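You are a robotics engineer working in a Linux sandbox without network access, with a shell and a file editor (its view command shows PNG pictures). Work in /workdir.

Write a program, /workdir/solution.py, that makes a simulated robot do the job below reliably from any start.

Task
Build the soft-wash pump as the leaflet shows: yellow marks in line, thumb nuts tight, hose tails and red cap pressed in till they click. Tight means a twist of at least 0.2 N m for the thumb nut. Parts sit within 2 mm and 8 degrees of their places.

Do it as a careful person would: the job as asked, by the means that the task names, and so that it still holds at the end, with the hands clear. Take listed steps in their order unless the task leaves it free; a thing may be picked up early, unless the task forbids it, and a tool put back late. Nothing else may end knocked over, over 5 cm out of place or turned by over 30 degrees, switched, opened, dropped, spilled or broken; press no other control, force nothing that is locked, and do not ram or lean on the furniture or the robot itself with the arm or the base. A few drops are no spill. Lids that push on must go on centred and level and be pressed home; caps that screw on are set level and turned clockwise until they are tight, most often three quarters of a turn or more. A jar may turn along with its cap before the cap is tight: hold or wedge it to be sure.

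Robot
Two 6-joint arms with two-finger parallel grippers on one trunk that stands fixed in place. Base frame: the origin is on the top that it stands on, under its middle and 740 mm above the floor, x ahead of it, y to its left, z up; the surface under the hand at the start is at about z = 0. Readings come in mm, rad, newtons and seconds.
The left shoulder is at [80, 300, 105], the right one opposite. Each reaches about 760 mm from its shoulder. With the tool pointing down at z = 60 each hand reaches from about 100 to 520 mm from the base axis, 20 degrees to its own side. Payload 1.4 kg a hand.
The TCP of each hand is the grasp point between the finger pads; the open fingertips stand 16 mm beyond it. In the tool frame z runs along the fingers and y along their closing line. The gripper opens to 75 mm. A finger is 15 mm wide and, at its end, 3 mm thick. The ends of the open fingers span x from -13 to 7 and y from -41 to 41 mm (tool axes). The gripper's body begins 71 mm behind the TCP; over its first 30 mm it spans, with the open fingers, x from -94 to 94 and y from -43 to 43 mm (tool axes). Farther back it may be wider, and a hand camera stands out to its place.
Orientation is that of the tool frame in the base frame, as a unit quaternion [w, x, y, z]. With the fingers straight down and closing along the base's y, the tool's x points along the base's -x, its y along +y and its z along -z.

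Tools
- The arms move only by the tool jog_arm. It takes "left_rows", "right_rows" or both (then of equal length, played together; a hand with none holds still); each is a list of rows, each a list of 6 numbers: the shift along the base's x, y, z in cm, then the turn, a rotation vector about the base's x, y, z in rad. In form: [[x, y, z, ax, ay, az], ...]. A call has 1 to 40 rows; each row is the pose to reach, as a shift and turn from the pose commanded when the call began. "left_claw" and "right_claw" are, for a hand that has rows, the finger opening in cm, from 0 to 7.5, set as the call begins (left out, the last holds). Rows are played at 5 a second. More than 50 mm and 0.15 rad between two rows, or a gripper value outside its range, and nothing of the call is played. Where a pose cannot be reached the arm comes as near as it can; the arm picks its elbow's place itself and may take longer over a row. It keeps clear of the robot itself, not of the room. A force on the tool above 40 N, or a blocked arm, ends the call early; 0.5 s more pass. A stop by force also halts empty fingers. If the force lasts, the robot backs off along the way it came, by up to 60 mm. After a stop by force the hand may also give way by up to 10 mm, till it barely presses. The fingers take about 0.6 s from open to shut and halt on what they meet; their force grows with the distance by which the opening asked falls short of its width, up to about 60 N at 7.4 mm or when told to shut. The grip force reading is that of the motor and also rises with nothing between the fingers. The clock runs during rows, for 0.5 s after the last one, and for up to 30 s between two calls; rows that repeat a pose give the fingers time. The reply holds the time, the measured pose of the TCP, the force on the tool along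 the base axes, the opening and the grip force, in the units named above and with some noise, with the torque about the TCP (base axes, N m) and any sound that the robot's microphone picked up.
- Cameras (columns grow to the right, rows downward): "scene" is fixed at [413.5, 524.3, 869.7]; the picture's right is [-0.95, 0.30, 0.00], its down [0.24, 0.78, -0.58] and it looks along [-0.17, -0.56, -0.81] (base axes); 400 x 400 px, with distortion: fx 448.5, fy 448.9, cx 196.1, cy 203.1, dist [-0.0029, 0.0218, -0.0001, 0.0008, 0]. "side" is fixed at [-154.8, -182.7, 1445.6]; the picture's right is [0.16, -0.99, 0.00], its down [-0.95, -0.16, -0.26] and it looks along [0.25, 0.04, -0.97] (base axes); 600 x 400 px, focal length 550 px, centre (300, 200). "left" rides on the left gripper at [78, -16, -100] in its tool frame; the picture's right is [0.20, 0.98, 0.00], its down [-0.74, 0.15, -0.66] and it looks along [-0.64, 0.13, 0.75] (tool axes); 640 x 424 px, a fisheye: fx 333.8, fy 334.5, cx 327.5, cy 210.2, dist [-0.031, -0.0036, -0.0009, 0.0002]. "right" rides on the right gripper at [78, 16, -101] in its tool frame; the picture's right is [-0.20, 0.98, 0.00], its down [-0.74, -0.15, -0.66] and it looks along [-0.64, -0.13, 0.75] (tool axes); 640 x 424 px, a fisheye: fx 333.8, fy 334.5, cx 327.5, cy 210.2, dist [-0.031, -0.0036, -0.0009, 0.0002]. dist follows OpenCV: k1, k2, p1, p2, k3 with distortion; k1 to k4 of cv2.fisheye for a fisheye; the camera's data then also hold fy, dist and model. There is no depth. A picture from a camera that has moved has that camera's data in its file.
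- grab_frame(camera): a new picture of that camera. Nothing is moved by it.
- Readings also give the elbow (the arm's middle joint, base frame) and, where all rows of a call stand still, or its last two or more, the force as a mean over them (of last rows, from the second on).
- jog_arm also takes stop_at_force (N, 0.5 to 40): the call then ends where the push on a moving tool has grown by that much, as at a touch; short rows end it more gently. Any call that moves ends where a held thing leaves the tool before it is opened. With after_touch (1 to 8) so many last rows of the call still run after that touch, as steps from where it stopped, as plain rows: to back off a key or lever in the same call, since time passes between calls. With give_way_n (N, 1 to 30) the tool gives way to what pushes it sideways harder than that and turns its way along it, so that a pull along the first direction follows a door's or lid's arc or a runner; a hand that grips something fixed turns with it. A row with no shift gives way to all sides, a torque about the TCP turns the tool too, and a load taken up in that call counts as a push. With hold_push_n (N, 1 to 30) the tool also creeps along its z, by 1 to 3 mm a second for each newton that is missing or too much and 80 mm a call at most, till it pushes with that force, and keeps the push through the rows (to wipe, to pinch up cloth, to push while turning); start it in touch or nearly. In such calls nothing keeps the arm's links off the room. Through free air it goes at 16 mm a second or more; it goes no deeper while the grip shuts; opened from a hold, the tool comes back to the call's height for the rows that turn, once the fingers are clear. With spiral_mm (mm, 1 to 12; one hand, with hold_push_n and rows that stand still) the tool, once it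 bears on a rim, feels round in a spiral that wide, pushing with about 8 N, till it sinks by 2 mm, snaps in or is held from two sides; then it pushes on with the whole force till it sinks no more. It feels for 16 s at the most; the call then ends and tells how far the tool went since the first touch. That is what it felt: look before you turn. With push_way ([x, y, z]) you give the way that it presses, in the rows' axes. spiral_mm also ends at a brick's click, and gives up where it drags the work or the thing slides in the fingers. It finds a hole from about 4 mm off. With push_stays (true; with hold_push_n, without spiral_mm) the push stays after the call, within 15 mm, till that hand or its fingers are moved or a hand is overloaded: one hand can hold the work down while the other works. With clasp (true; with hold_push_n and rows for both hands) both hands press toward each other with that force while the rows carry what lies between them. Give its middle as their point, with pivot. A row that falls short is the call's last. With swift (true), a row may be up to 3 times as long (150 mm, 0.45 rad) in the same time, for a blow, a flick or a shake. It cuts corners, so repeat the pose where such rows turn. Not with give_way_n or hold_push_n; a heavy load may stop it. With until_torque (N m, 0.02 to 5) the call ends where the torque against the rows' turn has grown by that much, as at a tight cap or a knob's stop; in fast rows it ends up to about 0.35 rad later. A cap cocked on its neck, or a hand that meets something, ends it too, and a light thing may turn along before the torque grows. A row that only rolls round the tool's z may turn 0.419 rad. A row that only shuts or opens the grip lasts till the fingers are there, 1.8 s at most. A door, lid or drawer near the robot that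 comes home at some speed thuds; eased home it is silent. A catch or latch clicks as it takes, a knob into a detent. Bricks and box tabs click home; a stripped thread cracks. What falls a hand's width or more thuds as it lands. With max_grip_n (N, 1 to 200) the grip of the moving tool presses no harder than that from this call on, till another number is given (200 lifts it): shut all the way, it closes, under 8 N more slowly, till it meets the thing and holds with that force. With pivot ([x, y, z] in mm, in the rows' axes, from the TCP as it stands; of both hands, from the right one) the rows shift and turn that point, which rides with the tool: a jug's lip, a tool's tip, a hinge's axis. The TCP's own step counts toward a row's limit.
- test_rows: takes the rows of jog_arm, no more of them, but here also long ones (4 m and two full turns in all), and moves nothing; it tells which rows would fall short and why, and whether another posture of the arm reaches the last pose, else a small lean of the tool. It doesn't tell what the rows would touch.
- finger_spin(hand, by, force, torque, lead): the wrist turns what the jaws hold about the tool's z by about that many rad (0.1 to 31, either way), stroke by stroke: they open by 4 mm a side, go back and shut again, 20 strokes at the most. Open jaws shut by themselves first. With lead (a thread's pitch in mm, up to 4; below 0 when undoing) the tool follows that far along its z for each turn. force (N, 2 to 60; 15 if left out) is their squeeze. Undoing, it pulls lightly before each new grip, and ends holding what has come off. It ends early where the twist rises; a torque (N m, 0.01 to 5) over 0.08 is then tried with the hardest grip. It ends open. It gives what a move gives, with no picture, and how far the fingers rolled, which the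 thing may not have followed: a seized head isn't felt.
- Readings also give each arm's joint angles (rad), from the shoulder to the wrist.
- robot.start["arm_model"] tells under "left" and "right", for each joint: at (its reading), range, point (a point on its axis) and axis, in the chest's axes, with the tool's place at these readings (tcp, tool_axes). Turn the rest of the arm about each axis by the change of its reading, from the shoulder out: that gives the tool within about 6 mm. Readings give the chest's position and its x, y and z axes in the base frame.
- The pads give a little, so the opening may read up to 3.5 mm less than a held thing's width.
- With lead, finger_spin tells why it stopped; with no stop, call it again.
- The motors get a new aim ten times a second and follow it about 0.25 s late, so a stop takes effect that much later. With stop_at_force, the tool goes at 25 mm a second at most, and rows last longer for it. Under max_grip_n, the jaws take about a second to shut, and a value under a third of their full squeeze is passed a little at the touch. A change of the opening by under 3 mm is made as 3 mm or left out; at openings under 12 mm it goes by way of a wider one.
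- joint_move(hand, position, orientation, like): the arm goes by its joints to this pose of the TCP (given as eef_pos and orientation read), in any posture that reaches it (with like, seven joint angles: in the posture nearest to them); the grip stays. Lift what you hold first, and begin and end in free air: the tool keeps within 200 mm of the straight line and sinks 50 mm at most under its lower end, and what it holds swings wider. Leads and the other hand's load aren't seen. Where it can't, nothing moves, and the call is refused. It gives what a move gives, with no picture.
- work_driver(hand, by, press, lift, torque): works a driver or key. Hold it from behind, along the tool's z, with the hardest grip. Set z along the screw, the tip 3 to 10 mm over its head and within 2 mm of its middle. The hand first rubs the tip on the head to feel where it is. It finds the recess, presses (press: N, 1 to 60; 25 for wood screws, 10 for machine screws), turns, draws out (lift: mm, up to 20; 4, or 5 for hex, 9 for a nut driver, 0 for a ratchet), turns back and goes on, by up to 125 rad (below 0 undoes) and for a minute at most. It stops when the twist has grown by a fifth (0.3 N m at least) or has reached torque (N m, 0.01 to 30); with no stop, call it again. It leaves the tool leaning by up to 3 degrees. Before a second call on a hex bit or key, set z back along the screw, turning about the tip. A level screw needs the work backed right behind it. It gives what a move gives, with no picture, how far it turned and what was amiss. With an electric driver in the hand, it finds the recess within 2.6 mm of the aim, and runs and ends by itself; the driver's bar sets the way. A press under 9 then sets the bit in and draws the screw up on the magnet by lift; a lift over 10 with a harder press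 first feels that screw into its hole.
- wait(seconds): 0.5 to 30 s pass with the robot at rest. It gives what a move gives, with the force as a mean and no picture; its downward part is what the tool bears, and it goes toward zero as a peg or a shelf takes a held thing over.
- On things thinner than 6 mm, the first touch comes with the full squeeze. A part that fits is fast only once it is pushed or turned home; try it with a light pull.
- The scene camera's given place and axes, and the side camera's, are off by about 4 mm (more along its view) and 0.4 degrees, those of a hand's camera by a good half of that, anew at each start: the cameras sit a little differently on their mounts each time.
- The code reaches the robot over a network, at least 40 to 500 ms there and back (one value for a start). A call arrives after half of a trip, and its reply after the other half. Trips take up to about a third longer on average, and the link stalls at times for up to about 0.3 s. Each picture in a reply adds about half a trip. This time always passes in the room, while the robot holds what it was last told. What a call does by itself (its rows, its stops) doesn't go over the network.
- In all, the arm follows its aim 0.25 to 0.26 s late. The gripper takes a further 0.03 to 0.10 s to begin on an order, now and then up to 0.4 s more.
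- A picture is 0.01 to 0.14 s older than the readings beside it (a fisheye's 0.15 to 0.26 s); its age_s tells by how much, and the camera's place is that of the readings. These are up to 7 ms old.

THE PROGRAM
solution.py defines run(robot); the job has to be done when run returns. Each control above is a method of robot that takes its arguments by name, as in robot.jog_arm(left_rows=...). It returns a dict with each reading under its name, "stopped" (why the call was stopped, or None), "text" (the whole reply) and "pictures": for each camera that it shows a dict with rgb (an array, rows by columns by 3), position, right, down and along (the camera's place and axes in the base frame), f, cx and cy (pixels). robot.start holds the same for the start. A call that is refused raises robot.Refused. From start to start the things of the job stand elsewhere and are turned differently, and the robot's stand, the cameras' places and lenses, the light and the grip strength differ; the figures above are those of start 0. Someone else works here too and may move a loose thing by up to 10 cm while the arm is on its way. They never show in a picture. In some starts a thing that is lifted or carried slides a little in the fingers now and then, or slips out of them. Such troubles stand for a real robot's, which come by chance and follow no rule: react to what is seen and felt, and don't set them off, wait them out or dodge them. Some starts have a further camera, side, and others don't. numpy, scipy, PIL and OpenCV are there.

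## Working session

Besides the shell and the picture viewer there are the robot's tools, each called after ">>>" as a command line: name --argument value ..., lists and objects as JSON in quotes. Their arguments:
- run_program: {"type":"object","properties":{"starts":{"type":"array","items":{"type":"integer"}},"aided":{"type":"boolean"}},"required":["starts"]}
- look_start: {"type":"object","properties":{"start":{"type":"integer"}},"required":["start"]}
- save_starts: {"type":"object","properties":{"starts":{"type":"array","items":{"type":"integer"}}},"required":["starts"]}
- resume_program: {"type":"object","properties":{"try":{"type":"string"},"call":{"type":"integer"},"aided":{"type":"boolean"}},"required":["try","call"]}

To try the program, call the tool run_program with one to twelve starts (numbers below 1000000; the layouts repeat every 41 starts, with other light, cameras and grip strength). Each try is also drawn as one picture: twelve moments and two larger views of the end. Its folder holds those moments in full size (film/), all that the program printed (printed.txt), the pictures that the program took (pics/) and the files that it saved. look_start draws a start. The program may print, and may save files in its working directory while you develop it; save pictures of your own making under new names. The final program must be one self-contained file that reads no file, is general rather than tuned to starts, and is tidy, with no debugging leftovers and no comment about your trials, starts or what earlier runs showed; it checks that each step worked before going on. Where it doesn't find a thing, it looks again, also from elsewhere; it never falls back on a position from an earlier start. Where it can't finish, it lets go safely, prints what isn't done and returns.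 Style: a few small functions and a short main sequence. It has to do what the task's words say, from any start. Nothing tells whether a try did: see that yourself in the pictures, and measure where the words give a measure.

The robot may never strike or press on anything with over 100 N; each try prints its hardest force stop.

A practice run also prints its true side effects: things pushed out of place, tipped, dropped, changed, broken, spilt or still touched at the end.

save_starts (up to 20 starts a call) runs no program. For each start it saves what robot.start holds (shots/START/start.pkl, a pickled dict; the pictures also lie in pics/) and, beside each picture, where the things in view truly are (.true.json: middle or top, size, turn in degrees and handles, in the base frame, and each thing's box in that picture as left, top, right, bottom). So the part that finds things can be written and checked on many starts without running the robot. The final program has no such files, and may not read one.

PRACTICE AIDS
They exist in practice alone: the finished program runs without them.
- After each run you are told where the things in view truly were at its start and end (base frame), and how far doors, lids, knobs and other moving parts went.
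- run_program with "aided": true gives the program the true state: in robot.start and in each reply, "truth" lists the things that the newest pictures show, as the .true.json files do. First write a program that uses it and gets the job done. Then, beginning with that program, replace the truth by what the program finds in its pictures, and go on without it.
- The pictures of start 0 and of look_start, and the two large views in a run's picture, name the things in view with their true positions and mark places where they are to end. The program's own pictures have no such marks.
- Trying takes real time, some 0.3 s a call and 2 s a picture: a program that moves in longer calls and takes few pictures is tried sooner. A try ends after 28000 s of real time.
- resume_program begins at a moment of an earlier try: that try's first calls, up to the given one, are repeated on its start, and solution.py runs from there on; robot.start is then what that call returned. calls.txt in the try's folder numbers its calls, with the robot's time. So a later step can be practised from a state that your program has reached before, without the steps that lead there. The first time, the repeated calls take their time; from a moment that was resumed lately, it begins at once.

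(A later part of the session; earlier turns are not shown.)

```bash
cd /workdir && cat src/c_vision.py src/d_chain.py
```

```text
# ---------------------------------------------------------------- pictures

class Shot:
    """A picture of a hand camera, with the pose from which it was taken."""

    def __init__(self, picture):
        self.rgb = cv2.GaussianBlur(picture["rgb"].astype(np.float32), (0, 0), 0.7)
        self.focal = np.array([picture["f"], picture["fy"]])
        self.centre = np.array([picture["cx"], picture["cy"]])
        self.bend = np.r_[np.array(picture["dist"])[::-1], 1.0]
        axes = np.array([picture["right"], picture["down"], picture["along"]]).T
        self.read = pose(Rotation.from_matrix(axes).as_matrix(), picture["position"])
        self.frame = self.read
        self.masked = np.zeros(self.rgb.shape[:2], bool)
        self.arm = self.angles = self.hues = None
        self.fingers = []

    def placed(self):
        """Sets the camera's pose by what is now known of the arm's errors."""
        self.frame = self.arm.tool(self.angles) @ self.arm.lens()
        return self

    def close_up(self):
        """The same shot for things between the fingers, which hide only what lies behind them."""
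        view, tool = copy.copy(self), self.arm.tool(self.angles)
        view.masked = np.zeros_like(self.masked)
        view.fingers = [(block, tool @ at) for block, at in self.arm.fingers(self.gap + 1)]
        return view

    def project(self, points):
        local = apply(inv(self.frame), np.atleast_2d(points))
        angle = np.arctan2(np.hypot(local[:, 0], local[:, 1]), local[:, 2])
        angle = np.minimum(angle, 1.5)
        return unit(local[:, :2]) * (angle * np.polyval(self.bend, angle ** 2))[:, None] * self.focal + self.centre

    def rays(self, pixels):
        flat = (np.atleast_2d(pixels) - self.centre) / self.focal
        angle = size = np.hypot(flat[:, 0], flat[:, 1])
        for _ in range(6):
            angle = size / np.polyval(self.bend, angle ** 2)
        return np.c_[unit(flat) * np.sin(angle)[:, None], np.cos(angle)] @ self.frame[:3, :3].T

    def on_level(self, pixels, height):
        rays = self.rays(pixels)
        return self.frame[:3, 3] + rays * ((height - self.frame[2, 3]) / np.minimum(rays[:, 2:], -1e-3))

    def shows(self, pixels):
        rows, columns = self.masked.shape
        column, row = np.round(pixels).astype(int).T
        inside = (column > 2) & (column < columns - 3) & (row > 2) & (row < rows - 3)
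        inside &= np.hypot(*((pixels - self.centre) / self.focal).T) < 0.97
        return inside & ~self.masked[row.clip(0, rows - 1), column.clip(0, columns - 1)]

    def sample(self, pixels, image=None):
        pixels = pixels.astype(np.float32)
        return cv2.remap(self.rgb if image is None else image, pixels[..., 0], pixels[..., 1], cv2.INTER_CUBIC,
                         borderMode=cv2.BORDER_REPLICATE)

    def outline(self, bodies, others=()):
        """The edges of the bodies that are in view: their points, pixels and normals in the picture."""
        eye = self.frame[:3, 3]
        found = [(frame, *shape.edges(apply(inv(frame), eye))) for shape, frame in bodies]
        points = np.vstack([apply(frame, p) for frame, p, _ in found])
        tangents = np.vstack([t @ frame[:3, :3].T for frame, _, t in found])
        pixels = self.project(points)
        seen = self.shows(pixels)
        for group, skin in ((bodies, 0.35), ([*others, *self.fingers], -1.5)):
            for shape, frame in group:
                seen[seen] = ~shape.hides(apply(inv(frame), eye), apply(inv(frame), points[seen]), skin)
        along = unit(self.project(points[seen] + 0.1 * tangents[seen]) - pixels[seen])
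        return points[seen], pixels[seen], along[:, ::-1] * (-1, 1)

    def nearest_edges(self, pixels, normals, reach):
        """Along each normal, the offset to the most likely edge and how strong that edge is."""
        steps = np.arange(-reach - 1, reach + 1.01, 0.5)
        line = pixels[:, None] + steps[:, None] * normals[:, None]
        side = (normals[:, ::-1] * (-1, 1))[:, None]
        profile = sum(self.sample(line + k * side) for k in (-1.2, 0, 1.2)) / 3
        slope = np.linalg.norm(profile[:, 2:] - profile[:, :-2], axis=2)
        before, at, after = slope[:, :-2], slope[:, 1:-1], slope[:, 2:]
        merit = ((at > before) & (at >= after)) * np.minimum(at, 20) * np.exp(-(steps[2:-2] / reach) ** 2)
        best = np.arange(len(pixels)), merit.argmax(1)
        fine = 0.25 * (before - after)[best] / np.minimum((before + after - 2 * at)[best], -1e-6)
        return steps[2:-2][best[1]] + fine.clip(-0.25, 0.25), at[best] * (merit[best] > 0)

    def best_shift(self, pixels, normals, reach, slack=3):
        """The shift of an outline at which it meets the most edges that run its way, and its score."""
        low = np.floor(pixels.min(0)).astype(int) - reach - 4
        size = np.ceil(pixels.max(0)).astype(int) + reach + 5 - low
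        window = cv2.warpAffine(self.rgb, np.c_[np.eye(2), -low], tuple(size), borderMode=cv2.BORDER_REPLICATE)
        dx, dy = (cv2.Sobel(window, -1, *order, scale=0.125) for order in ((1, 0), (0, 1)))
        xx, xy, yy = (dx * dx).sum(2), (dx * dy).sum(2), (dy * dy).sum(2)
        strength, way = np.sqrt(xx + yy), 0.5 * np.arctan2(2 * xy, xx - yy)
        strength = strength / (strength + 4)
        bins = np.round(np.arctan2(normals[:, 1], normals[:, 0]) * 12 / np.pi).astype(int) % 12
        total = np.zeros((2 * reach + 1,) * 2, np.float32)
        for k in np.unique(bins):
            match = strength * np.cos(way - k * np.pi / 12) ** 8
            match = cv2.blur(cv2.dilate(match, np.ones((slack, slack))), (3, 3))
            for column, row in np.round(pixels[bins == k] - low).astype(int):
                total += match[row - reach:row + reach + 1, column - reach:column + reach + 1]
        row, column = np.unravel_index(total.argmax(), total.shape)
        return np.array([column - reach, row - reach]), total.max() / len(pixels)


class Fit:
    """A pose found in pictures, what they tell about it, and the share of edges that were met."""

    def __init__(self, frame, information, share, count):
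        self.frame, self.information, self.share, self.count = frame, information, share, count


def fit_edges(shots, bodies, frame, spread, reaches=(6, 4, 3, 2, 2), others=(), guess=None):
    """Moves the frame, in which the bodies are given, till their edges lie on those of the pictures.

    spread is how far the frame may be from the guess: six standard deviations or an information matrix.
    """
    guess = frame if guess is None else guess
    prior = spread if np.ndim(spread) == 2 else np.diag(np.array(spread, float) ** -2)
    for reach in reaches:
        rows, offsets, strengths = [], [], []
        for shot in shots:
            points, pixels, normals = shot.outline([(shape, frame @ at) for shape, at in bodies], others)
            if len(points):
                offset, strength = shot.nearest_edges(pixels, normals, reach)
                slope = np.stack([((shot.project(points + 0.1 * e) - pixels) * normals).sum(1) * 10
                                  for e in np.eye(3)], 1)
                rows.append(np.c_[slope, np.cross(points - frame[:3, 3], slope)])
                offsets.append(offset)
                strengths.append(strength)
        if sum(map(len, offsets)) < 8:
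            return Fit(frame, np.zeros((6, 6)), 0.0, 0)
        rows, offsets, strengths = np.vstack(rows), np.concatenate(offsets), np.concatenate(strengths)
        step, pull = np.zeros(6), prior @ between(frame, guess)
        for soft in (1.0, 0.6, 0.35, 0.25, 0.25):
            misses = offsets - rows @ step
            weights = np.clip((strengths - 2) / 8, 0, 1) / (1 + (misses / (soft * reach)) ** 2) ** 2
            information = rows.T @ (rows * weights[:, None])
            step = np.linalg.solve(information + prior, rows.T @ (weights * offsets) + pull)
        frame = twisted(frame, step)
    return Fit(frame, information, np.mean((np.abs(misses) < 0.9) & (strengths > 2.5)), len(misses))


def search_edges(shot, bodies, frame, reach, others=(), slack=3):
    """The frame swung about the camera to where the bodies' edges match best, and the score there."""
    _, pixels, normals = shot.outline([(shape, frame @ at) for shape, at in bodies], others)
    if len(pixels) < 8:
        return frame, 0.0
    shift, score = shot.best_shift(pixels, normals, reach, slack)
    old, new = shot.rays([pixels.mean(0), pixels.mean(0) + shift])
    return turned(frame, np.cross(old, new), shot.frame[:3, 3]), score


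# ---------------------------------------------------------------- kinematics

def spins(axis, angles):
    """Turns about the x, y or z axis (0, 1, 2), one for each angle."""
    out = np.zeros(np.shape(angles) + (3, 3))
    i, j = (axis + 1) % 3, (axis + 2) % 3
    out[..., axis, axis] = 1
    out[..., i, i] = out[..., j, j] = np.cos(angles)
    out[..., j, i] = np.sin(angles)
    out[..., i, j] = -out[..., j, i]
    return out


class Chain:
    """The six joints of an arm. All angles are zero with the arm straight up, and count about z, y, y, y, x, z."""

    AXES = (2, 1, 1, 1, 0, 2)
    LEAST_BEND = 0.45

    def __init__(self, model, chest):
        used = [0, 1, 3, 4, 5, 6]
        at, ranges, points, axes = (np.array(model[key], float)[used] for key in ("at", "range", "point", "axis"))
        zero = np.array([0, 0, 0, 0, np.pi / 2, 0])
        moved, joints, signs = np.eye(4), [], []
        for k in range(6):
            joints.append(apply(moved, points[k]) + chest)
            signs.append(np.sign((moved[:3, :3] @ axes[k])[self.AXES[k]]))
            moved = moved @ turned(np.eye(4), unit(axes[k]) * (zero[k] - at[k]), points[k])
        self.limits = np.sort((ranges - zero[:, None]) * np.array(signs)[:, None], axis=1)
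        self.limits[2, 0] = self.LEAST_BEND
        self.base = joints[0] * (1, 1, 0)
        wrist = np.array([joints[5][0], self.base[1], joints[4][2]])
        path = [self.base, *joints[1:4], wrist, wrist, apply(moved, model["tcp"]) + chest]
        self.links = np.diff(path, axis=0) * (1, 0, 1)

    def joints(self, angles):
        """The turn of the tool, and the places of the base, shoulder, elbow, wrist (three) and tool."""
        angles = np.asarray(angles)
        turn, places = np.eye(3), [np.broadcast_to(self.base, angles.shape[:-1] + (3,))]
        for k, axis in enumerate(self.AXES):
            turn = turn @ spins(axis, angles[..., k])
            places.append(places[-1] + turn @ self.links[k])
        return turn, np.stack(places, -2)

    def forward(self, angles):
        turn, places = self.joints(angles)
        out = np.zeros(turn.shape[:-2] + (4, 4))
        out[..., :3, :3], out[..., :3, 3], out[..., 3, 3] = turn, places[..., -1, :], 1
        return out

    def inverse(self, frames):
        """The angles for tool poses; out of reach, the elbow's lies beyond its limit."""
        wrist = frames[..., :3, 3] - frames[..., :3, :3] @ self.links[5] - self.base
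        swing = np.arctan2(wrist[..., 1], wrist[..., 0])
        local = spins(2, -swing) @ frames[..., :3, :3]
        pitch = np.arctan2(local[..., 0, 2], local[..., 2, 2]) % (2 * np.pi)
        side = -np.arcsin(np.clip(local[..., 1, 2], -1, 1))
        roll = np.arctan2(local[..., 1, 0], local[..., 1, 1])
        out = np.hypot(wrist[..., 0], wrist[..., 1]) - self.links[0, 0] - self.links[3, 2] * np.sin(pitch)
        rise = wrist[..., 2] - self.links[0, 2] - self.links[3, 2] * np.cos(pitch)
        upper, fore = np.linalg.norm(self.links[1:3], axis=1)
        bend = np.arccos(np.clip((out ** 2 + rise ** 2 - upper ** 2 - fore ** 2) / (2 * upper * fore), -1, 1))
        shoulder = np.arctan2(out, rise) - np.arctan2(fore * np.sin(bend), upper + fore * np.cos(bend))
        elbow = np.where(bend > 0, bend - np.arctan2(self.links[2, 0], self.links[2, 2]), -1.0)
        return np.stack([swing, shoulder, elbow, pitch - shoulder - elbow, side, roll], -1)

    def room(self, angles):
        """How far the joint that is nearest to a limit is from it; a nearly straight elbow counts as a limit."""
        return np.minimum(angles - self.limits[:, 0], self.limits[:, 1] - angles).min(-1)
```

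```bash
cd /workdir && cat src/e_arm.py src/f_scene.py
```

```text
# ---------------------------------------------------------------- the arms

FINGER = np.array([(16, -3, 2), (-10, -32, 7), (-45, -88, 21), (-54, -100, 24), (-68, -100, 24)], float)
FINGER_EDGE = 7.0


def finger_balls():
    """Balls (x, y, z, radius) that fill a finger, whose sections are (z, least x, thickness)."""
    balls = []
    for z in (14.5, 11, 7, 2, -4, -12, -22, -33, -45, -57):
        least, thick = (np.interp(-z, -FINGER[:, 0], FINGER[:, k]) for k in (1, 2))
        radius = max(1.5, thick / 2)
        balls += [(x, radius, z, radius) for x in np.linspace(least + radius, FINGER_EDGE - radius, 3 if z > 5 else 5)]
    for z in np.arange(-14, -68, -6.5):
        least, thick = (np.interp(-z, -FINGER[:, 0], FINGER[:, k]) for k in (1, 2))
        balls += [(FINGER_EDGE - 2, 2, z, 2), (FINGER_EDGE - 2, thick - 2, z, 2), (least + 2, 2, z, 2)]
    return np.array(balls)


def finger_blocks():
    blocks = []
    for (front, least, thin), (back, wide, thick) in zip(FINGER[:2], FINGER[1:]):
        blocks.append(Block((wide, 0, back), (FINGER_EDGE, thick, front),
                            ((back - front, 0, least - wide), (least, 0, front)),
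                            ((0, front - back, thick - thin), (0, thin, front))))
    return blocks


FINGER_BALLS, FINGER_BLOCKS = finger_balls(), finger_blocks()
BODY_BALLS = np.array([(x, y, -76, 12) for x in np.linspace(-88, -3, 6) for y in (-34, -12, 12, 34)]
                      + [(-44, 0, z, 32) for z in (-105, -135)] + [(-86, 0, -90, 18)]
                      + [(x, 0, -112, 16) for x in (5, 30, 55)], float)


class Arm:
    """An arm's moves and readings, and the errors between these readings and the room."""

    # joint zeros, camera shift and turn, sag of joints 2 to 5, shift and turn of the arm's foot
    SPREAD = np.r_[[0.04] * 6, [2.5] * 3, [0.005] * 3, [0.008] * 4, 8, 8, 3, 0.015, 0.015, 0.003]
    USUAL = np.r_[np.zeros(12), 0.004, 0.008, 0.003, 0.01, np.zeros(6)]
    SHAKE = np.array([0.8, 1.0, -1.0, 1.0, 1.0, 1.0])
    STIFFNESS = 1000 * np.array([80, 80, 80, 12, 12, 11.0])

    def __init__(self, robot, name):
        self.robot, self.name = robot, name
        self.side = 1 if name == "left" else -1
        self.chain = Chain(robot.start["arm_model"][name], np.array(robot.start["chest position"]))
        self.errors, self.clicks = self.USUAL, 0
        self.take(robot.start)
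        self.aim = self.angles
        self.mount = inv(self.chain.forward(self.angles)) @ Shot(robot.start["pictures"][name]).read
        self.held = self.home = self.mat_colour = None

    def take(self, reply):
        turn = Rotation.from_quat(np.roll(reply[self.name + "_orientation"], -1)).as_matrix()
        self.angles = self.chain.inverse(pose(turn, reply[self.name + "_eef_pos"]))
        self.gap = reply[self.name + "_finger_gap"]
        self.force = np.array(reply[self.name + "_wrist_force"])
        self.clicks += any(sound in reply.get("text", "") for sound in ("snap", "click"))
        self.reply = reply

    def slack(self, angles, errors):
        """How far the joints truly are from their readings: their zeros, and their sag under the arm's weight."""
        turn, places = self.chain.joints(angles)
        hand = places[..., 4, :] + 60 * turn[..., 2]
        pitch = spins(2, angles[..., 0])
        side = pitch @ spins(1, angles[..., 1:4].sum(-1))

        def lever(joint, weight, axis=pitch[..., 1]):
            return (np.cross(weight - places[..., joint, :], -UP) * axis).sum(-1)

        elbow, wrist = places[..., 2, :], places[..., 3, :]
        levers = [(lever(1, hand) + 0.8 * lever(1, wrist) + 0.8 * lever(1, elbow)) / 400,
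                  (lever(2, hand) + 0.8 * lever(2, wrist)) / 300, lever(3, hand) / 130, lever(4, hand, side[..., 0]) / 60]
        out = np.zeros(angles.shape) + errors[:6]
        out[..., 1:5] += np.stack(levers, -1) * errors[12:16]
        return out

    def foot(self, errors):
        return turned(pose(None, errors[16:19]), errors[19:22], self.chain.base)

    def tool(self, angles=None, errors=None):
        """Where the tool truly is at these readings."""
        angles = self.angles if angles is None else angles
        errors = self.errors if errors is None else errors
        return self.foot(errors) @ self.chain.forward(angles + self.slack(angles, errors))

    def lens(self, errors=None):
        return twisted(self.mount, (self.errors if errors is None else errors)[6:12])

    def solve(self, frames):
        """The readings at which the tool truly has these poses."""
        angles = self.chain.inverse(inv(self.foot(self.errors)) @ frames)
        return angles - self.slack(angles, self.errors)

    def within_limits(self, angles):
        return np.clip(angles, *(self.chain.limits + (0.05, -0.05)).T)

    def bend(self, angles, point, force):
        """How far the joints' aim has to lie beyond the angles for a point of the tool to push with the force."""
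        places = self.tool(angles + 1e-3 * np.eye(7, 6))[:, :3] @ np.r_[point, 1]
        return (places[:6] - places[6]) @ force / 1e-3 / self.STIFFNESS

    def rows(self, path):
        start = self.chain.forward(self.aim)
        rows = [between(start, frame) * (0.1, 0.1, 0.1, 1, 1, 1) for frame in self.chain.forward(np.array(path))]
        return {self.name + "_rows": np.array(rows).tolist()}

    def may_reach(self, frame):
        """Whether the robot lets the tool come to this pose, which it does not close to its own body."""
        inward = 6 * unit(self.chain.base - frame[:3, 3])
        text = self.robot.test_rows(**self.rows(np.linspace(self.aim, self.solve(shifted(frame, inward)), 5)[1:]))["text"]
        return "body" not in text or "no clear posture" not in text

    def play(self, path, **options):
        """Plays joint angles as rows; tells whether all of them were played."""
        for first in range(0, len(path), 40):
            part = path[first:first + 40]
            self.take(self.robot.jog_arm(**self.rows(part), **options))
            if self.reply["stopped"] or "out of reach" in self.reply["text"] or "the measured one" in self.reply["text"]:
                self.aim = self.angles
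                return False
            self.aim = part[-1]
        return True

    def stretch(self, start, end, pace=1.0):
        """Joint angles from start to end, in steps that one row may take."""
        frames = self.chain.forward(np.linspace(start, end, 9))
        steps = np.abs([between(a, b) for a, b in zip(frames, frames[1:])])
        size = max(np.linalg.norm(steps[:, :3], axis=1).max() / 42, np.linalg.norm(steps[:, 3:], axis=1).max() / 0.135)
        return np.linspace(start, end, int(8 * size / pace) + 2)[1:]

    def sweep(self, *stops, pace=1.0):
        stops = (self.aim,) + stops
        rows = []
        for start, end in zip(stops, stops[1:]):
            if np.abs(end - start).max() > 1e-6:
                steps = self.stretch(start, end, pace)
                before = steps[-2] if len(steps) > 1 else start
                rows += [0.6 * start + 0.4 * steps[0], *steps[:-1], 0.35 * before + 0.65 * end, end]
        return self.play(rows + [stops[-1]])

    def tremor(self, sizes):
        """Small swings of all joints, to and fro from row to row."""
        return np.outer(np.asarray(sizes) * (-1) ** np.arange(len(sizes)), self.SHAKE)

    def settle(self, size=0.02, count=10):
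        """Shakes the joints free of their friction, less and less, so that they come to rest on their aim."""
        done = self.play(self.aim + self.tremor(np.r_[np.linspace(size, 0, count + 1), 0]))
        miss = self.angles - self.aim
        self.aim = self.aim + miss * np.interp(np.abs(miss), (0.002, 0.008), (0.5, 1))
        return done

    def glide(self, frame, step=8.0, shake=0.008, **options):
        """Moves the tool straight to the pose, with a tremor that keeps the joints from sticking."""
        start = self.tool(self.aim)
        twist = between(start, frame)
        count = int(max(np.linalg.norm(twist[:3]) / step, np.linalg.norm(twist[3:]) / 0.08)) + 2
        path = self.solve(np.array([twisted(start, twist * share) for share in np.linspace(0, 1, count + 1)[1:]]))
        return self.play([*(path + self.tremor([shake] * count)), path[-1]], **options)

    def reach(self, frame, within=1.5):
        """Brings the tool to the pose as exactly as the joints' friction allows."""
        for _ in range(4):
            self.glide(frame, 4)
            note(None, 'miss', between(self.tool(), frame) * DEG)
            if np.linalg.norm(self.tool()[:3, 3] - frame[:3, 3]) < within:
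                break
            self.settle(0.014, 6)

    def grip(self, gap, rows=4, **options):
        self.play([self.aim] * rows, **{self.name + "_claw": float(np.clip(gap, 0, 75)) / 10}, **options)

    def shot(self):
        shot = Shot(self.robot.grab_frame(camera=self.name)["pictures"][self.name])
        shot.arm, shot.angles, shot.gap = self, self.angles, self.gap
        shot.frame = self.lens()
        shot.masked = self.own_outline(shot)
        return shot.placed()

    def own_outline(self, shot):
        """The pixels that the hand covers, in a shot whose frame is given in the tool's axes."""
        blocks = [[(x, y, z) for x in (9, -100) for y in (-46, 0, 46) for z in (-65, -110)]]
        for side, sections in itertools.product((-1, 1), zip(FINGER, FINGER[1:])):
            blocks.append([(x, side * (self.gap / 2 + y), z) for z, least, thick in sections
                           for x in (least, FINGER_EDGE) for y in (0, thick)])
        mask = np.zeros(shot.masked.shape, np.uint8)
        for block in blocks:
            cv2.fillConvexPoly(mask, cv2.convexHull(shot.project(block).round().astype(np.int32)), 1)
        return cv2.dilate(mask, np.ones((7, 7))) > 0

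    def fingers(self, gap):
        """The fingers as bodies in the tool's axes."""
        return [(block, pose(np.diag([1, side, 1]), (0, side * gap / 2, 0))) for side in (-1, 1) for block in FINGER_BLOCKS]

    def body(self):
        """The fingers, the hand and the arm as bodies in the room."""
        centres, radii = self.balls(self.angles, self.gap)
        fingers = [(block, self.tool() @ at) for block, at in self.fingers(self.gap + 1)]
        return fingers + [(Balls(centres[radii > 9], radii[radii > 9]), np.eye(4))]

    def load(self):
        return None if self.held is None else self.held.shape.balls(self.held.frame)

    def balls(self, angles, gap, load=None):
        """The middles of balls that fill the hand and the arm at these readings, and their radii."""
        fingers = FINGER_BALLS + (0, gap / 2, 0, 0)
        hand = np.vstack([fingers, fingers * (1, -1, 1, 1), BODY_BALLS, (88, -18 * self.side, -108, 21)])
        hand = hand if load is None else np.vstack([load, hand])
        turn, places = self.chain.joints(angles + self.slack(angles, self.errors))
        middles = places[..., 6:, :] + hand[:, :3] @ np.swapaxes(turn, -1, -2)
        links = np.r_[np.eye(7)[3:5], np.linspace(np.eye(7)[2], np.eye(7)[3], 5)[:-1]] @ places
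        motor = places[..., 4, :] + 64 * unit(np.cross(places[..., 4, :] - places[..., 3, :], spins(2, angles[..., 0])[..., 1]))
        middles = np.concatenate([middles, motor[..., None, :], links], -2)
        return apply(self.foot(self.errors), middles), np.r_[hand[:, 3], 44, 50, 46, [44] * 4]

    def keep_out(self, angles=None):
        """Balls that the other arm has to keep out of."""
        angles = self.aim if angles is None else angles
        centres, radii = self.balls(angles, self.gap, self.load())
        few = (radii > 13) | (np.arange(len(radii)) % 5 == 0)
        upper = np.linspace(*self.chain.joints(angles)[1][1:3], 4)
        return np.r_[centres[few], upper], np.r_[radii[few] + np.where(radii[few] > 40, 40, 25), [95] * 4]


# ---------------------------------------------------------------- the bench

# What is fixed to the bench, measured from the point of its top that lies under the motor.
FLANGE, RACK_TOP, FAR = 102.0, 15.0, 2000.0
MAT_GRACE = 2.5  # the fingertips may brush the mat
MAT = Block((-400, -600, -FAR), (370, 600, FAR))
RACK = Block((-65, -312, -FAR), (85, -120, RACK_TOP))
STAND = Block((-61, -61, -FAR), (61, 61, 9))
POST = Block((-42, -42, -FAR), (42, 42, FLANGE - 10))
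WALLS = [Block((-FAR, -FAR, -FAR), (FAR, -610, FAR)), Block((375, -FAR, -FAR), (FAR, FAR, FAR)),
         Block((-FAR, 680, -FAR), (FAR, FAR, 320))]
# The leaflet, from the middle of its lower edge, and the room in which it stands.
LEAFLET = Block((0, -210, -FAR), (195, 210, 272), ((-0.906, 0, 0.423), (0, 0, 0)))
LEAFLET_ROOM = Block((120, -300, -FAR), (FAR, 300, 290), ((-0.906, 0, 0.423), (120, 0, 0)))
# The robot's own mast, and the foot of an arm.
MAST = Shape(stack((FAR, 52)))
ARM_POST = Shape(stack((130, 48)))
ARM_PLATE = Block((-38, -102, -FAR), (38, 102, 6))


class Thing:
    def __init__(self, kind, frame):
        self.kind, self.frame, self.shape = kind, frame, SHAPES[kind]
        self.body = [(self.shape, np.eye(4))]
        self.width = None
        self.sightings, self.close_ups, self.tried = [], [], []

    @property
    def middle(self):
        return apply(self.frame, UP * self.shape.height / 2)


class Scene:
    """What is known of the bench: the motor, the parts that are built on it and those that lie about."""

    def __init__(self, robot):
        self.robot = robot
        self.arms = [Arm(robot, name) for name in HANDS]
        self.motor = self.leaflet = None
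        self.built = [(SHAPES["motor"], np.eye(4))]
        self.done = 0
        self.loose, self.last_seen = [], None
        self.landmarks = []
        self.dice = np.random.default_rng(1)

    def other(self, arm):
        return self.arms[arm is self.arms[0]]

    def ground(self):
        return standing(self.motor.frame[:3, 3] * (1, 1, 0), heading(self.motor.frame[:3, 0]))

    def pump(self):
        return [(shape, self.motor.frame @ at) for shape, at in self.built]

    def trays(self):
        """The low, flat furniture that parts can lie on."""
        return [(RACK, self.ground())] + [(ARM_PLATE, pose(None, arm.chain.base)) for arm in self.arms]

    def uprights(self):
        robot = [(MAST, np.eye(4))] + [(ARM_POST, pose(None, arm.chain.base)) for arm in self.arms]
        leaflet = (LEAFLET_ROOM, self.ground()) if self.leaflet is None else (LEAFLET, self.ground() @ self.leaflet)
        return [(block, self.ground()) for block in (POST, *WALLS)] + robot + [leaflet]

    def furniture(self):
        return self.trays() + self.uprights() + [(STAND, self.ground())]

    def level(self, place):
        """The height of the bench, or of the tray that lies there."""
        over = [block.offsets[2] for block, frame in self.trays() if block.distance(apply(inv(frame), place * (1, 1, 0))) < 0]
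        return max(over, default=0.0)

    def bodies(self, skip=None):
        return self.pump() + [(thing.shape, thing.frame) for thing in self.loose if thing is not skip]

    def crowds(self, thing):
        """Whether the thing would lie inside one that is known."""
        return any(shape.distance(apply(inv(frame), thing.middle)) < 3 for shape, frame in self.bodies())

    def gaps(self, points, radii, bodies, enough=40.0, floor=True):
        """How far each ball is from the bench, its furniture and the bodies."""
        flat, radii = points.reshape(-1, 3), np.broadcast_to(radii, points.shape[:-1]).ravel()
        least = np.minimum(flat[:, 2] + MAT_GRACE if floor else FAR, radii + enough)
        low, high = flat.min(0), flat.max(0)
        for shape, frame in self.furniture() + bodies:
            near = slice(None)
            if isinstance(shape, Shape) and shape is not MAST:
                size = np.hypot(shape.radius, shape.height) + enough
                if np.linalg.norm(frame[:3, 3] - frame[:3, 3].clip(low, high)) > size + radii.max():
                    continue
                near = ((flat - frame[:3, 3]) ** 2).sum(1) < (size + radii) ** 2
            least[near] = np.minimum(least[near], shape.distance(apply(inv(frame), flat[near])))
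        return (least - radii).reshape(points.shape[:-1])

    def clearance(self, arm, angles, gap, bodies=None, load=None, others=None):
        """For each posture, how far the arm and its load (balls in the tool's axes) keep from everything."""
        points, radii = arm.balls(angles, gap, load)
        radii = radii + np.where(radii > 13, 6, 0)
        least = self.gaps(points, radii, self.bodies() if bodies is None else bodies).min(-1)
        few = (radii > 13) | (np.arange(len(radii)) % 14 == 0)
        points, radii = points[:, few], radii[few]
        centres, sizes = self.other(arm).keep_out(others)
        near = np.linalg.norm(centres - centres.clip(points.min((0, 1)), points.max((0, 1))), axis=1) < sizes + 90
        for centre, size in zip(centres[near], sizes[near]):
            least = np.minimum(least, (np.linalg.norm(points - centre, axis=-1) - radii).min(-1) - size)
        places = arm.chain.joints(angles)[1]
        for share in np.linspace(0, 0.8, 5):
            upper = places[:, 1:2] + share * (places[:, 2:3] - places[:, 1:2])
            least = np.minimum(least, (np.linalg.norm(points - upper, axis=-1) - radii)[:, :-6].min(-1) - 45)
        wrist_out = ((places[:, 4] - arm.chain.base) * spins(2, angles[:, 0])[..., 0]).sum(1)
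        return np.minimum(least, wrist_out - 40)

    def in_sight(self, eye, points, bodies=()):
        return ~hidden(eye, points, self.furniture() + list(bodies))


def hidden(eye, points, bodies, skin=0.0):
    out = np.zeros(len(points), bool)
    for shape, frame in bodies:
        out |= shape.hides(apply(inv(frame), eye), apply(inv(frame), points), skin)
    return out
```

```bash
cd /workdir && cat src/g_moves.py src/h_calibration.py src/k_seats.py src/k_survey.py
```

```text
# ---------------------------------------------------------------- moving about

TUCKED = np.array([0.0, -0.1, 1.3, 1.4, 0.0, 0.0])


class Trouble(Exception):
    """A step that did not work."""


def way_is_free(scene, arm, stops):
    """Whether the arm keeps well clear on its way, and no nearer at the ends than it has to."""
    path = np.vstack([stops[0]] + [arm.stretch(a, b, 0.45) for a, b in zip(stops, stops[1:])])
    clear = scene.clearance(arm, path, arm.gap, load=arm.load())
    run = np.r_[0, np.cumsum(np.linalg.norm(np.diff(arm.tool(path)[:, :3, 3], axis=0), axis=1))]
    wanted = np.minimum(clear[0] + 0.1 * run, clear[-1] + 0.1 * (run[-1] - run)) - 4
    return (clear >= np.minimum(wanted, 20)).all()


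def lifted(scene, arm, angles):
    """The posture raised straight up till the arm is well clear, as far as its joints allow."""
    frames = np.array([shifted(arm.tool(angles), UP * height) for height in range(12, 90, 12)])
    postures = np.vstack([angles, arm.within_limits(arm.solve(frames))])
    clear = scene.clearance(arm, postures, arm.gap, load=arm.load())
    clear[np.logical_or.accumulate(clear < clear[0] - 3)] = -FAR
    return postures[np.argmax(clear.clip(None, 28))]


def route(scene, arm, start, goal):
    """Stops on a free way to the goal: straight, or drawn in toward the tucked posture."""
    for attempt in range(60):
        drawn = [end + min(1.0, 0.25 * attempt) * scene.dice.uniform(0.5, 1) * (TUCKED - end) * (0, 1, 1, 1, 0.5, 0)
                 + scene.dice.normal(0, min(0.3, 0.02 * max(0, attempt - 4)), 6) for end in (start, goal)]
        stops = [start, *(arm.within_limits(q) for q in drawn if attempt), goal]
        if way_is_free(scene, arm, stops):
            return stops
    return None


def travel(scene, arm, goal):
    """Lifts the hand clear, takes it over the goal and lowers it there."""
    for _ in range(3):
        stops = route(scene, arm, lifted(scene, arm, arm.aim), lifted(scene, arm, goal))
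        if stops is not None and arm.sweep(*stops, goal):
            return
    raise Trouble(f"the {arm.name} arm found no free way")


def park(scene, arm):
    """Tucks the arm in and swings it as far out of the way as the room allows."""
    if arm.home is None:
        postures = TUCKED + np.outer(np.linspace(0.8, 0, 5) * arm.side, np.eye(6)[0])
        arm.home = postures[np.argmax(scene.clearance(arm, postures, 75).clip(None, 25))]
    if np.abs(arm.home - arm.aim).max() > 0.1:
        travel(scene, arm, arm.home)


def take_turn(scene, arm, gap=None):
    """Parks the other arm, lifts this one clear and opens its fingers to the gap."""
    park(scene, scene.other(arm))
    arm.sweep(lifted(scene, arm, arm.aim))
    if gap is not None:
        arm.grip(gap, rows=3)


def view_postures(scene, arm, target, distance, rise=(0.7, 1.4), count=5000, most=150):
    """Free postures from which the hand's camera has the target in the clear part of its picture."""
    draw = scene.dice.uniform
    ray = spins(2, draw(-np.pi, np.pi, count)) @ spins(1, np.pi / 2 + draw(*rise, count))
    aside = spins(0, draw(-0.44, -0.3, count)) @ spins(1, draw(-0.3, 0.3, count))
    frames = np.tile(np.eye(4), (count, 1, 1))
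    frames[:, :3, :3] = ray @ spins(2, draw(-np.pi, np.pi, count)) @ aside
    frames[:, :3, 3] = target - ray[:, :, 2] * draw(*distance, (count, 1))
    angles = arm.solve(frames @ inv(arm.lens()))
    angles = angles[arm.chain.room(angles) > 0.1][:most]
    if len(angles):
        angles = angles[scene.clearance(arm, angles, arm.gap, load=arm.load()) > 20]
    return angles


def look(scene, arm):
    shot = arm.shot()
    shot.others = scene.other(arm).angles
    return shot


def look_from(scene, arm, angles):
    travel(scene, arm, angles)
    arm.settle(0.015, 6)
    return look(scene, arm)


# ---------------------------------------------------------------- finding the motor, and the arms' errors

class Sighting:
    """A thing's pose in a camera's axes, with weights for its errors."""

    def __init__(self, shot, fit):
        self.arm, self.angles = shot.arm, shot.angles
        self.seen = inv(shot.frame) @ fit.frame
        doubt = np.linalg.inv(fit.information + np.diag([1e-4] * 3 + [1.0] * 3)) + np.diag([0.36] * 3 + [2e-5] * 3)
        self.weights = np.linalg.cholesky(np.linalg.inv(doubt)).T


def calibrate(scene):
    """Fits both arms' errors, and where the landmarks stand on the level bench, to all sightings."""
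    marks, size = scene.landmarks, len(Arm.SPREAD)
    frames = np.array([mark.frame for mark in marks])
    groups = []
    for arm in scene.arms:
        mine = [(k, s) for k, mark in enumerate(marks) for s in mark.sightings if s.arm is arm]
        groups.append([np.array(column) for column in zip(*[(k, s.angles, s.seen, s.weights) for k, s in mine])])

    def placed(values):
        moves, out = values[2 * size:].reshape(-1, 3), frames.copy()
        out[:, :2, 3] += moves[:, :2]
        out[:, :3, :3] = spins(2, moves[:, 2]) @ frames[:, :3, :3]
        return out

    def misses(values):
        where, out = placed(values), [(values - usual) / spread]
        for arm, errors, group in zip(scene.arms, values[:2 * size].reshape(2, -1), groups):
            if group:
                index, angles, seen, weights = group
                found = arm.tool(angles, errors) @ arm.lens(errors) @ seen
                turn = rotvec(found[:, :3, :3] @ where[index, :3, :3].transpose(0, 2, 1))
                miss = (weights @ np.c_[found[:, :3, 3] - where[index, :3, 3], turn][..., None])[..., 0]
                out.append((miss / (1 + (miss ** 2).sum(1, keepdims=True) / 16) ** 0.25).ravel())
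        return np.concatenate(out)

    spread = np.r_[Arm.SPREAD, Arm.SPREAD, np.tile([100, 100, 0.5], len(marks))]
    usual = np.r_[Arm.USUAL, Arm.USUAL, np.zeros(3 * len(marks))]
    start = np.r_[scene.arms[0].errors, scene.arms[1].errors, np.zeros(3 * len(marks))]
    best = least_squares(misses, start, x_scale=spread, max_nfev=8, ftol=1e-4).x
    for arm, errors in zip(scene.arms, best[:2 * size].reshape(2, -1)):
        arm.errors = errors
    for mark, frame in zip(marks, placed(best)):
        mark.frame = frame


def spot_pump(scene, shot, frame, reach):
    """The pump's pose in one picture, if it is near the frame."""
    found, _ = search_edges(shot, scene.built, frame, reach, slack=5)
    fit = fit_edges([shot], scene.built, found, [10, 10, 10, 0.1, 0.1, 0.1], (8, 8, 6, 4, 3, 2, 2))
    return fit if fit.share > 0.62 and fit.count > 250 else None


def find_motor(scene):
    """Looks along the middle of the bench, with both arms kept on their inner sides."""
    for arm in scene.arms:
        arm.grip(0, rows=1)
        arm.sweep(TUCKED)
    for shoulder, arm in itertools.product((-0.1, 0.1, -0.3), scene.arms):
        for swing in (0.1, -0.25, -0.6):
            arm.sweep(np.array([swing * arm.side, shoulder, 1.4 - shoulder, 1.4, 0.6 * arm.side, -1.8 * arm.side]))
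            shot = arm.shot()
            guesses = [standing((360, y, FLANGE)) for y in range(-300, 301, 60)]
            fits = [spot_pump(scene, shot, guess, 45) for guess in guesses if shot.shows(shot.project(guess[:3, 3]))[0]]
            fit = max(filter(None, fits), key=lambda fit: fit.share, default=None)
            if fit and fit.share > 0.72:
                scene.motor = Thing("motor", standing((*fit.frame[:2, 3], FLANGE), heading(fit.frame[:3, 0])))
                scene.motor.sightings.append(Sighting(shot, fit))
                scene.landmarks.append(scene.motor)
                return calibrate(scene)
        arm.sweep(TUCKED)
    raise Trouble("the motor was not found")


def learn_errors(scene, arm, wanted=9):
    """Looks at the motor from postures that differ as much as they can."""
    take_turn(scene, arm)
    used = []
    for _ in range(2 * wanted):
        near = 330 if len(used) < 2 else 230
        postures = view_postures(scene, arm, scene.motor.middle, (near, near + 100), (0.5, 1.3))
        if len(used) == wanted or not len(postures):
            break
        apart = np.linalg.norm((postures[:, None] - np.array(used or [arm.aim])) * (1, 1, 1, 1, 1, 0.5), axis=2).min(1)
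        shot = look_from(scene, arm, postures[apart.argmax() if used else apart.argmin()])
        fit = spot_pump(scene, shot, scene.motor.frame, 45 if len(used) < 3 else 15)
        if fit:
            used.append(shot.angles)
            scene.motor.sightings.append(Sighting(shot, fit))
            calibrate(scene)
    if len(used) < 4:
        raise Trouble(f"the {arm.name} camera did not see the motor well")


# ---------------------------------------------------------------- the leaflet's steps

# A part's place in the motor's axes, how far above it the part meets the hole or pin that guides it,
# and from how far above it the part may slide home by itself.
Seat = namedtuple("Seat", "kind frame lead slide", defaults=(1.0,))
STEPS = [
    Seat("bearing", standing((0, 0, 0)), 12.5, 5),
    Seat("housing", standing((0, 0, 0)), STUD_TOP, 5),
    Seat("diaphragm", standing((0, 0, 20)), STUD_TOP - 20),
    *[Seat("piston", standing(polar(25, (k + 0.5) * THIRD, 17.2)), 6.8) for k in (0, 2, 1)],
    Seat("plate", standing((0, 0, 24)), STUD_TOP - 24),
    *[Seat("inlet", standing(polar(25, (k + 0.5) * THIRD, 38)), 6) for k in (0, 2, 1)],
    Seat("outlet", standing((0, 0, 48)), 6),
    Seat("cover", standing((0, 0, 44)), STUD_TOP - 44),
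    *[Seat("nut", standing(polar(STUD_CIRCLE, k * THIRD, 68)), STUD_TOP - 68, 0) for k in range(3)],
    Seat("cap", standing((0, 0, 80)), 8, 2),
    *[Seat("tail", standing(polar(37, side * THIRD / 2, 63)), 11.5, 3.5) for side in (-1, 1)],
]


def turns_of(kind):
    """The turns about its own axis that leave a part the same."""
    return AROUND[:1] if kind == "cover" else AROUND[::SIDES // 3] if kind in PLATES else AROUND


def release_frames(scene, seat):
    return scene.motor.frame @ shifted(seat.frame, UP * seat.slide) @ turns_of(seat.kind)


def rise_over(seat):
    """How far above where it is let go a part is clear of the pump."""
    return max(seat.lead, STUD_TOP - seat.frame[2, 3]) - seat.slide + 9


# ---------------------------------------------------------------- finding the parts

def survey(scene, arm, spots, times=2, most=7):
    """Pictures from high up that together show each of the spots so many times."""
    take_turn(scene, arm, 0)
    draw, count = scene.dice.uniform, 400
    flip = scene.dice.choice((-1, 1), count)
    postures = np.c_[draw(-1, 1.7, count) * arm.side, draw(-0.3, 0.5, count), draw(1.1, 1.8, count),
                     draw(1.2, 1.42, count), flip * draw(0.3, 0.9, count), -flip * draw(1.2, 1.9, count)]
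    postures = postures[scene.clearance(arm, postures, 0) > 30]
    lens, covers = arm.shot(), []
    for lens.frame in arm.tool(postures) @ arm.lens():
        away = lens.frame[:3, 3] - spots
        near = (np.linalg.norm(away, axis=1) < 540) & (unit(away)[:, 2] > 0.6)
        covers.append(near & lens.shows(lens.project(spots)) & scene.in_sight(lens.frame[:3, 3], spots, scene.pump()))
    covers, needed, chosen = np.array(covers), np.full(len(spots), float(times)), []
    while len(chosen) < most:
        gain = covers @ needed.clip(0) ** 2 * [all(np.abs(q - postures[k]).max() > 0.25 for k in chosen) for q in postures]
        if gain.max() < 1:
            break
        chosen.append(gain.argmax())
        needed -= covers[chosen[-1]]
    shots = []
    for angles in sorted(postures[chosen], key=lambda q: (q[5] > 0, q[0] * q[5])):
        with contextlib.suppress(Trouble):
            shots.append(look_from(scene, arm, angles))
    return shots


def spots_of(scene, arm):
    """Points on the mat that this arm is the nearer one to, and reaches."""
    spots = np.array([(x, y, 12.0) for x in range(0, 680, 45) for y in range(-760, 761, 45)])
    keep = (spots[:, 1] * arm.side > -30) & (np.linalg.norm(spots - arm.chain.base, axis=1) < 640)
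    keep &= MAT.distance(apply(inv(scene.ground()), spots)) < -60
    return spots[keep & (scene.gaps(spots + 6 * UP, 0.0, []) > 0)]


def missing(scene):
    """The kinds of which fewer parts are known than the pump needs."""
    known = [shape for shape, _ in scene.bodies()]
    return [kind for kind in KINDS if known.count(SHAPES[kind]) < sum(seat.kind == kind for seat in STEPS)]


def look_over_bench(scene):
    """Finds the leaflet and the parts in pictures of the whole bench."""
    shots = [shot for arm in scene.arms[::-1] for shot in survey(scene, arm, spots_of(scene, arm))]
    note(None, 'SURVEY', [shot.n for shot in shots])
    if scene.leaflet is None:
        read_unexplained(scene, shots)
        find_leaflet(scene, shots)
    take_stock(scene, shots)


def look_around(scene, place):
    """Finds the parts near a place."""
    spots = np.array([(x, y, 12.0) for x in range(-120, 121, 30) for y in range(-120, 121, 30)]) + place * (1, 1, 0)
    arm = min(scene.arms, key=lambda arm: np.linalg.norm(place - arm.chain.base))
    shots = survey(scene, arm, spots, 2, 4)
    note(None, 'AROUND', place, [shot.n for shot in shots])
    take_stock(scene, shots, place, 150)


def seek(scene, kind):
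    """A loose part of this kind. What is missing is looked for where it was last seen, then everywhere."""
    if scene.last_seen is not None:
        look_around(scene, scene.last_seen)
        scene.last_seen = None
        if missing(scene):
            look_over_bench(scene)
    for _ in range(3):
        things = [thing for thing in scene.loose if thing.kind == kind]
        if things:
            return min(things, key=lambda thing: len(thing.tried))
        look_over_bench(scene)
    raise Trouble(f"no {kind} was found")
```

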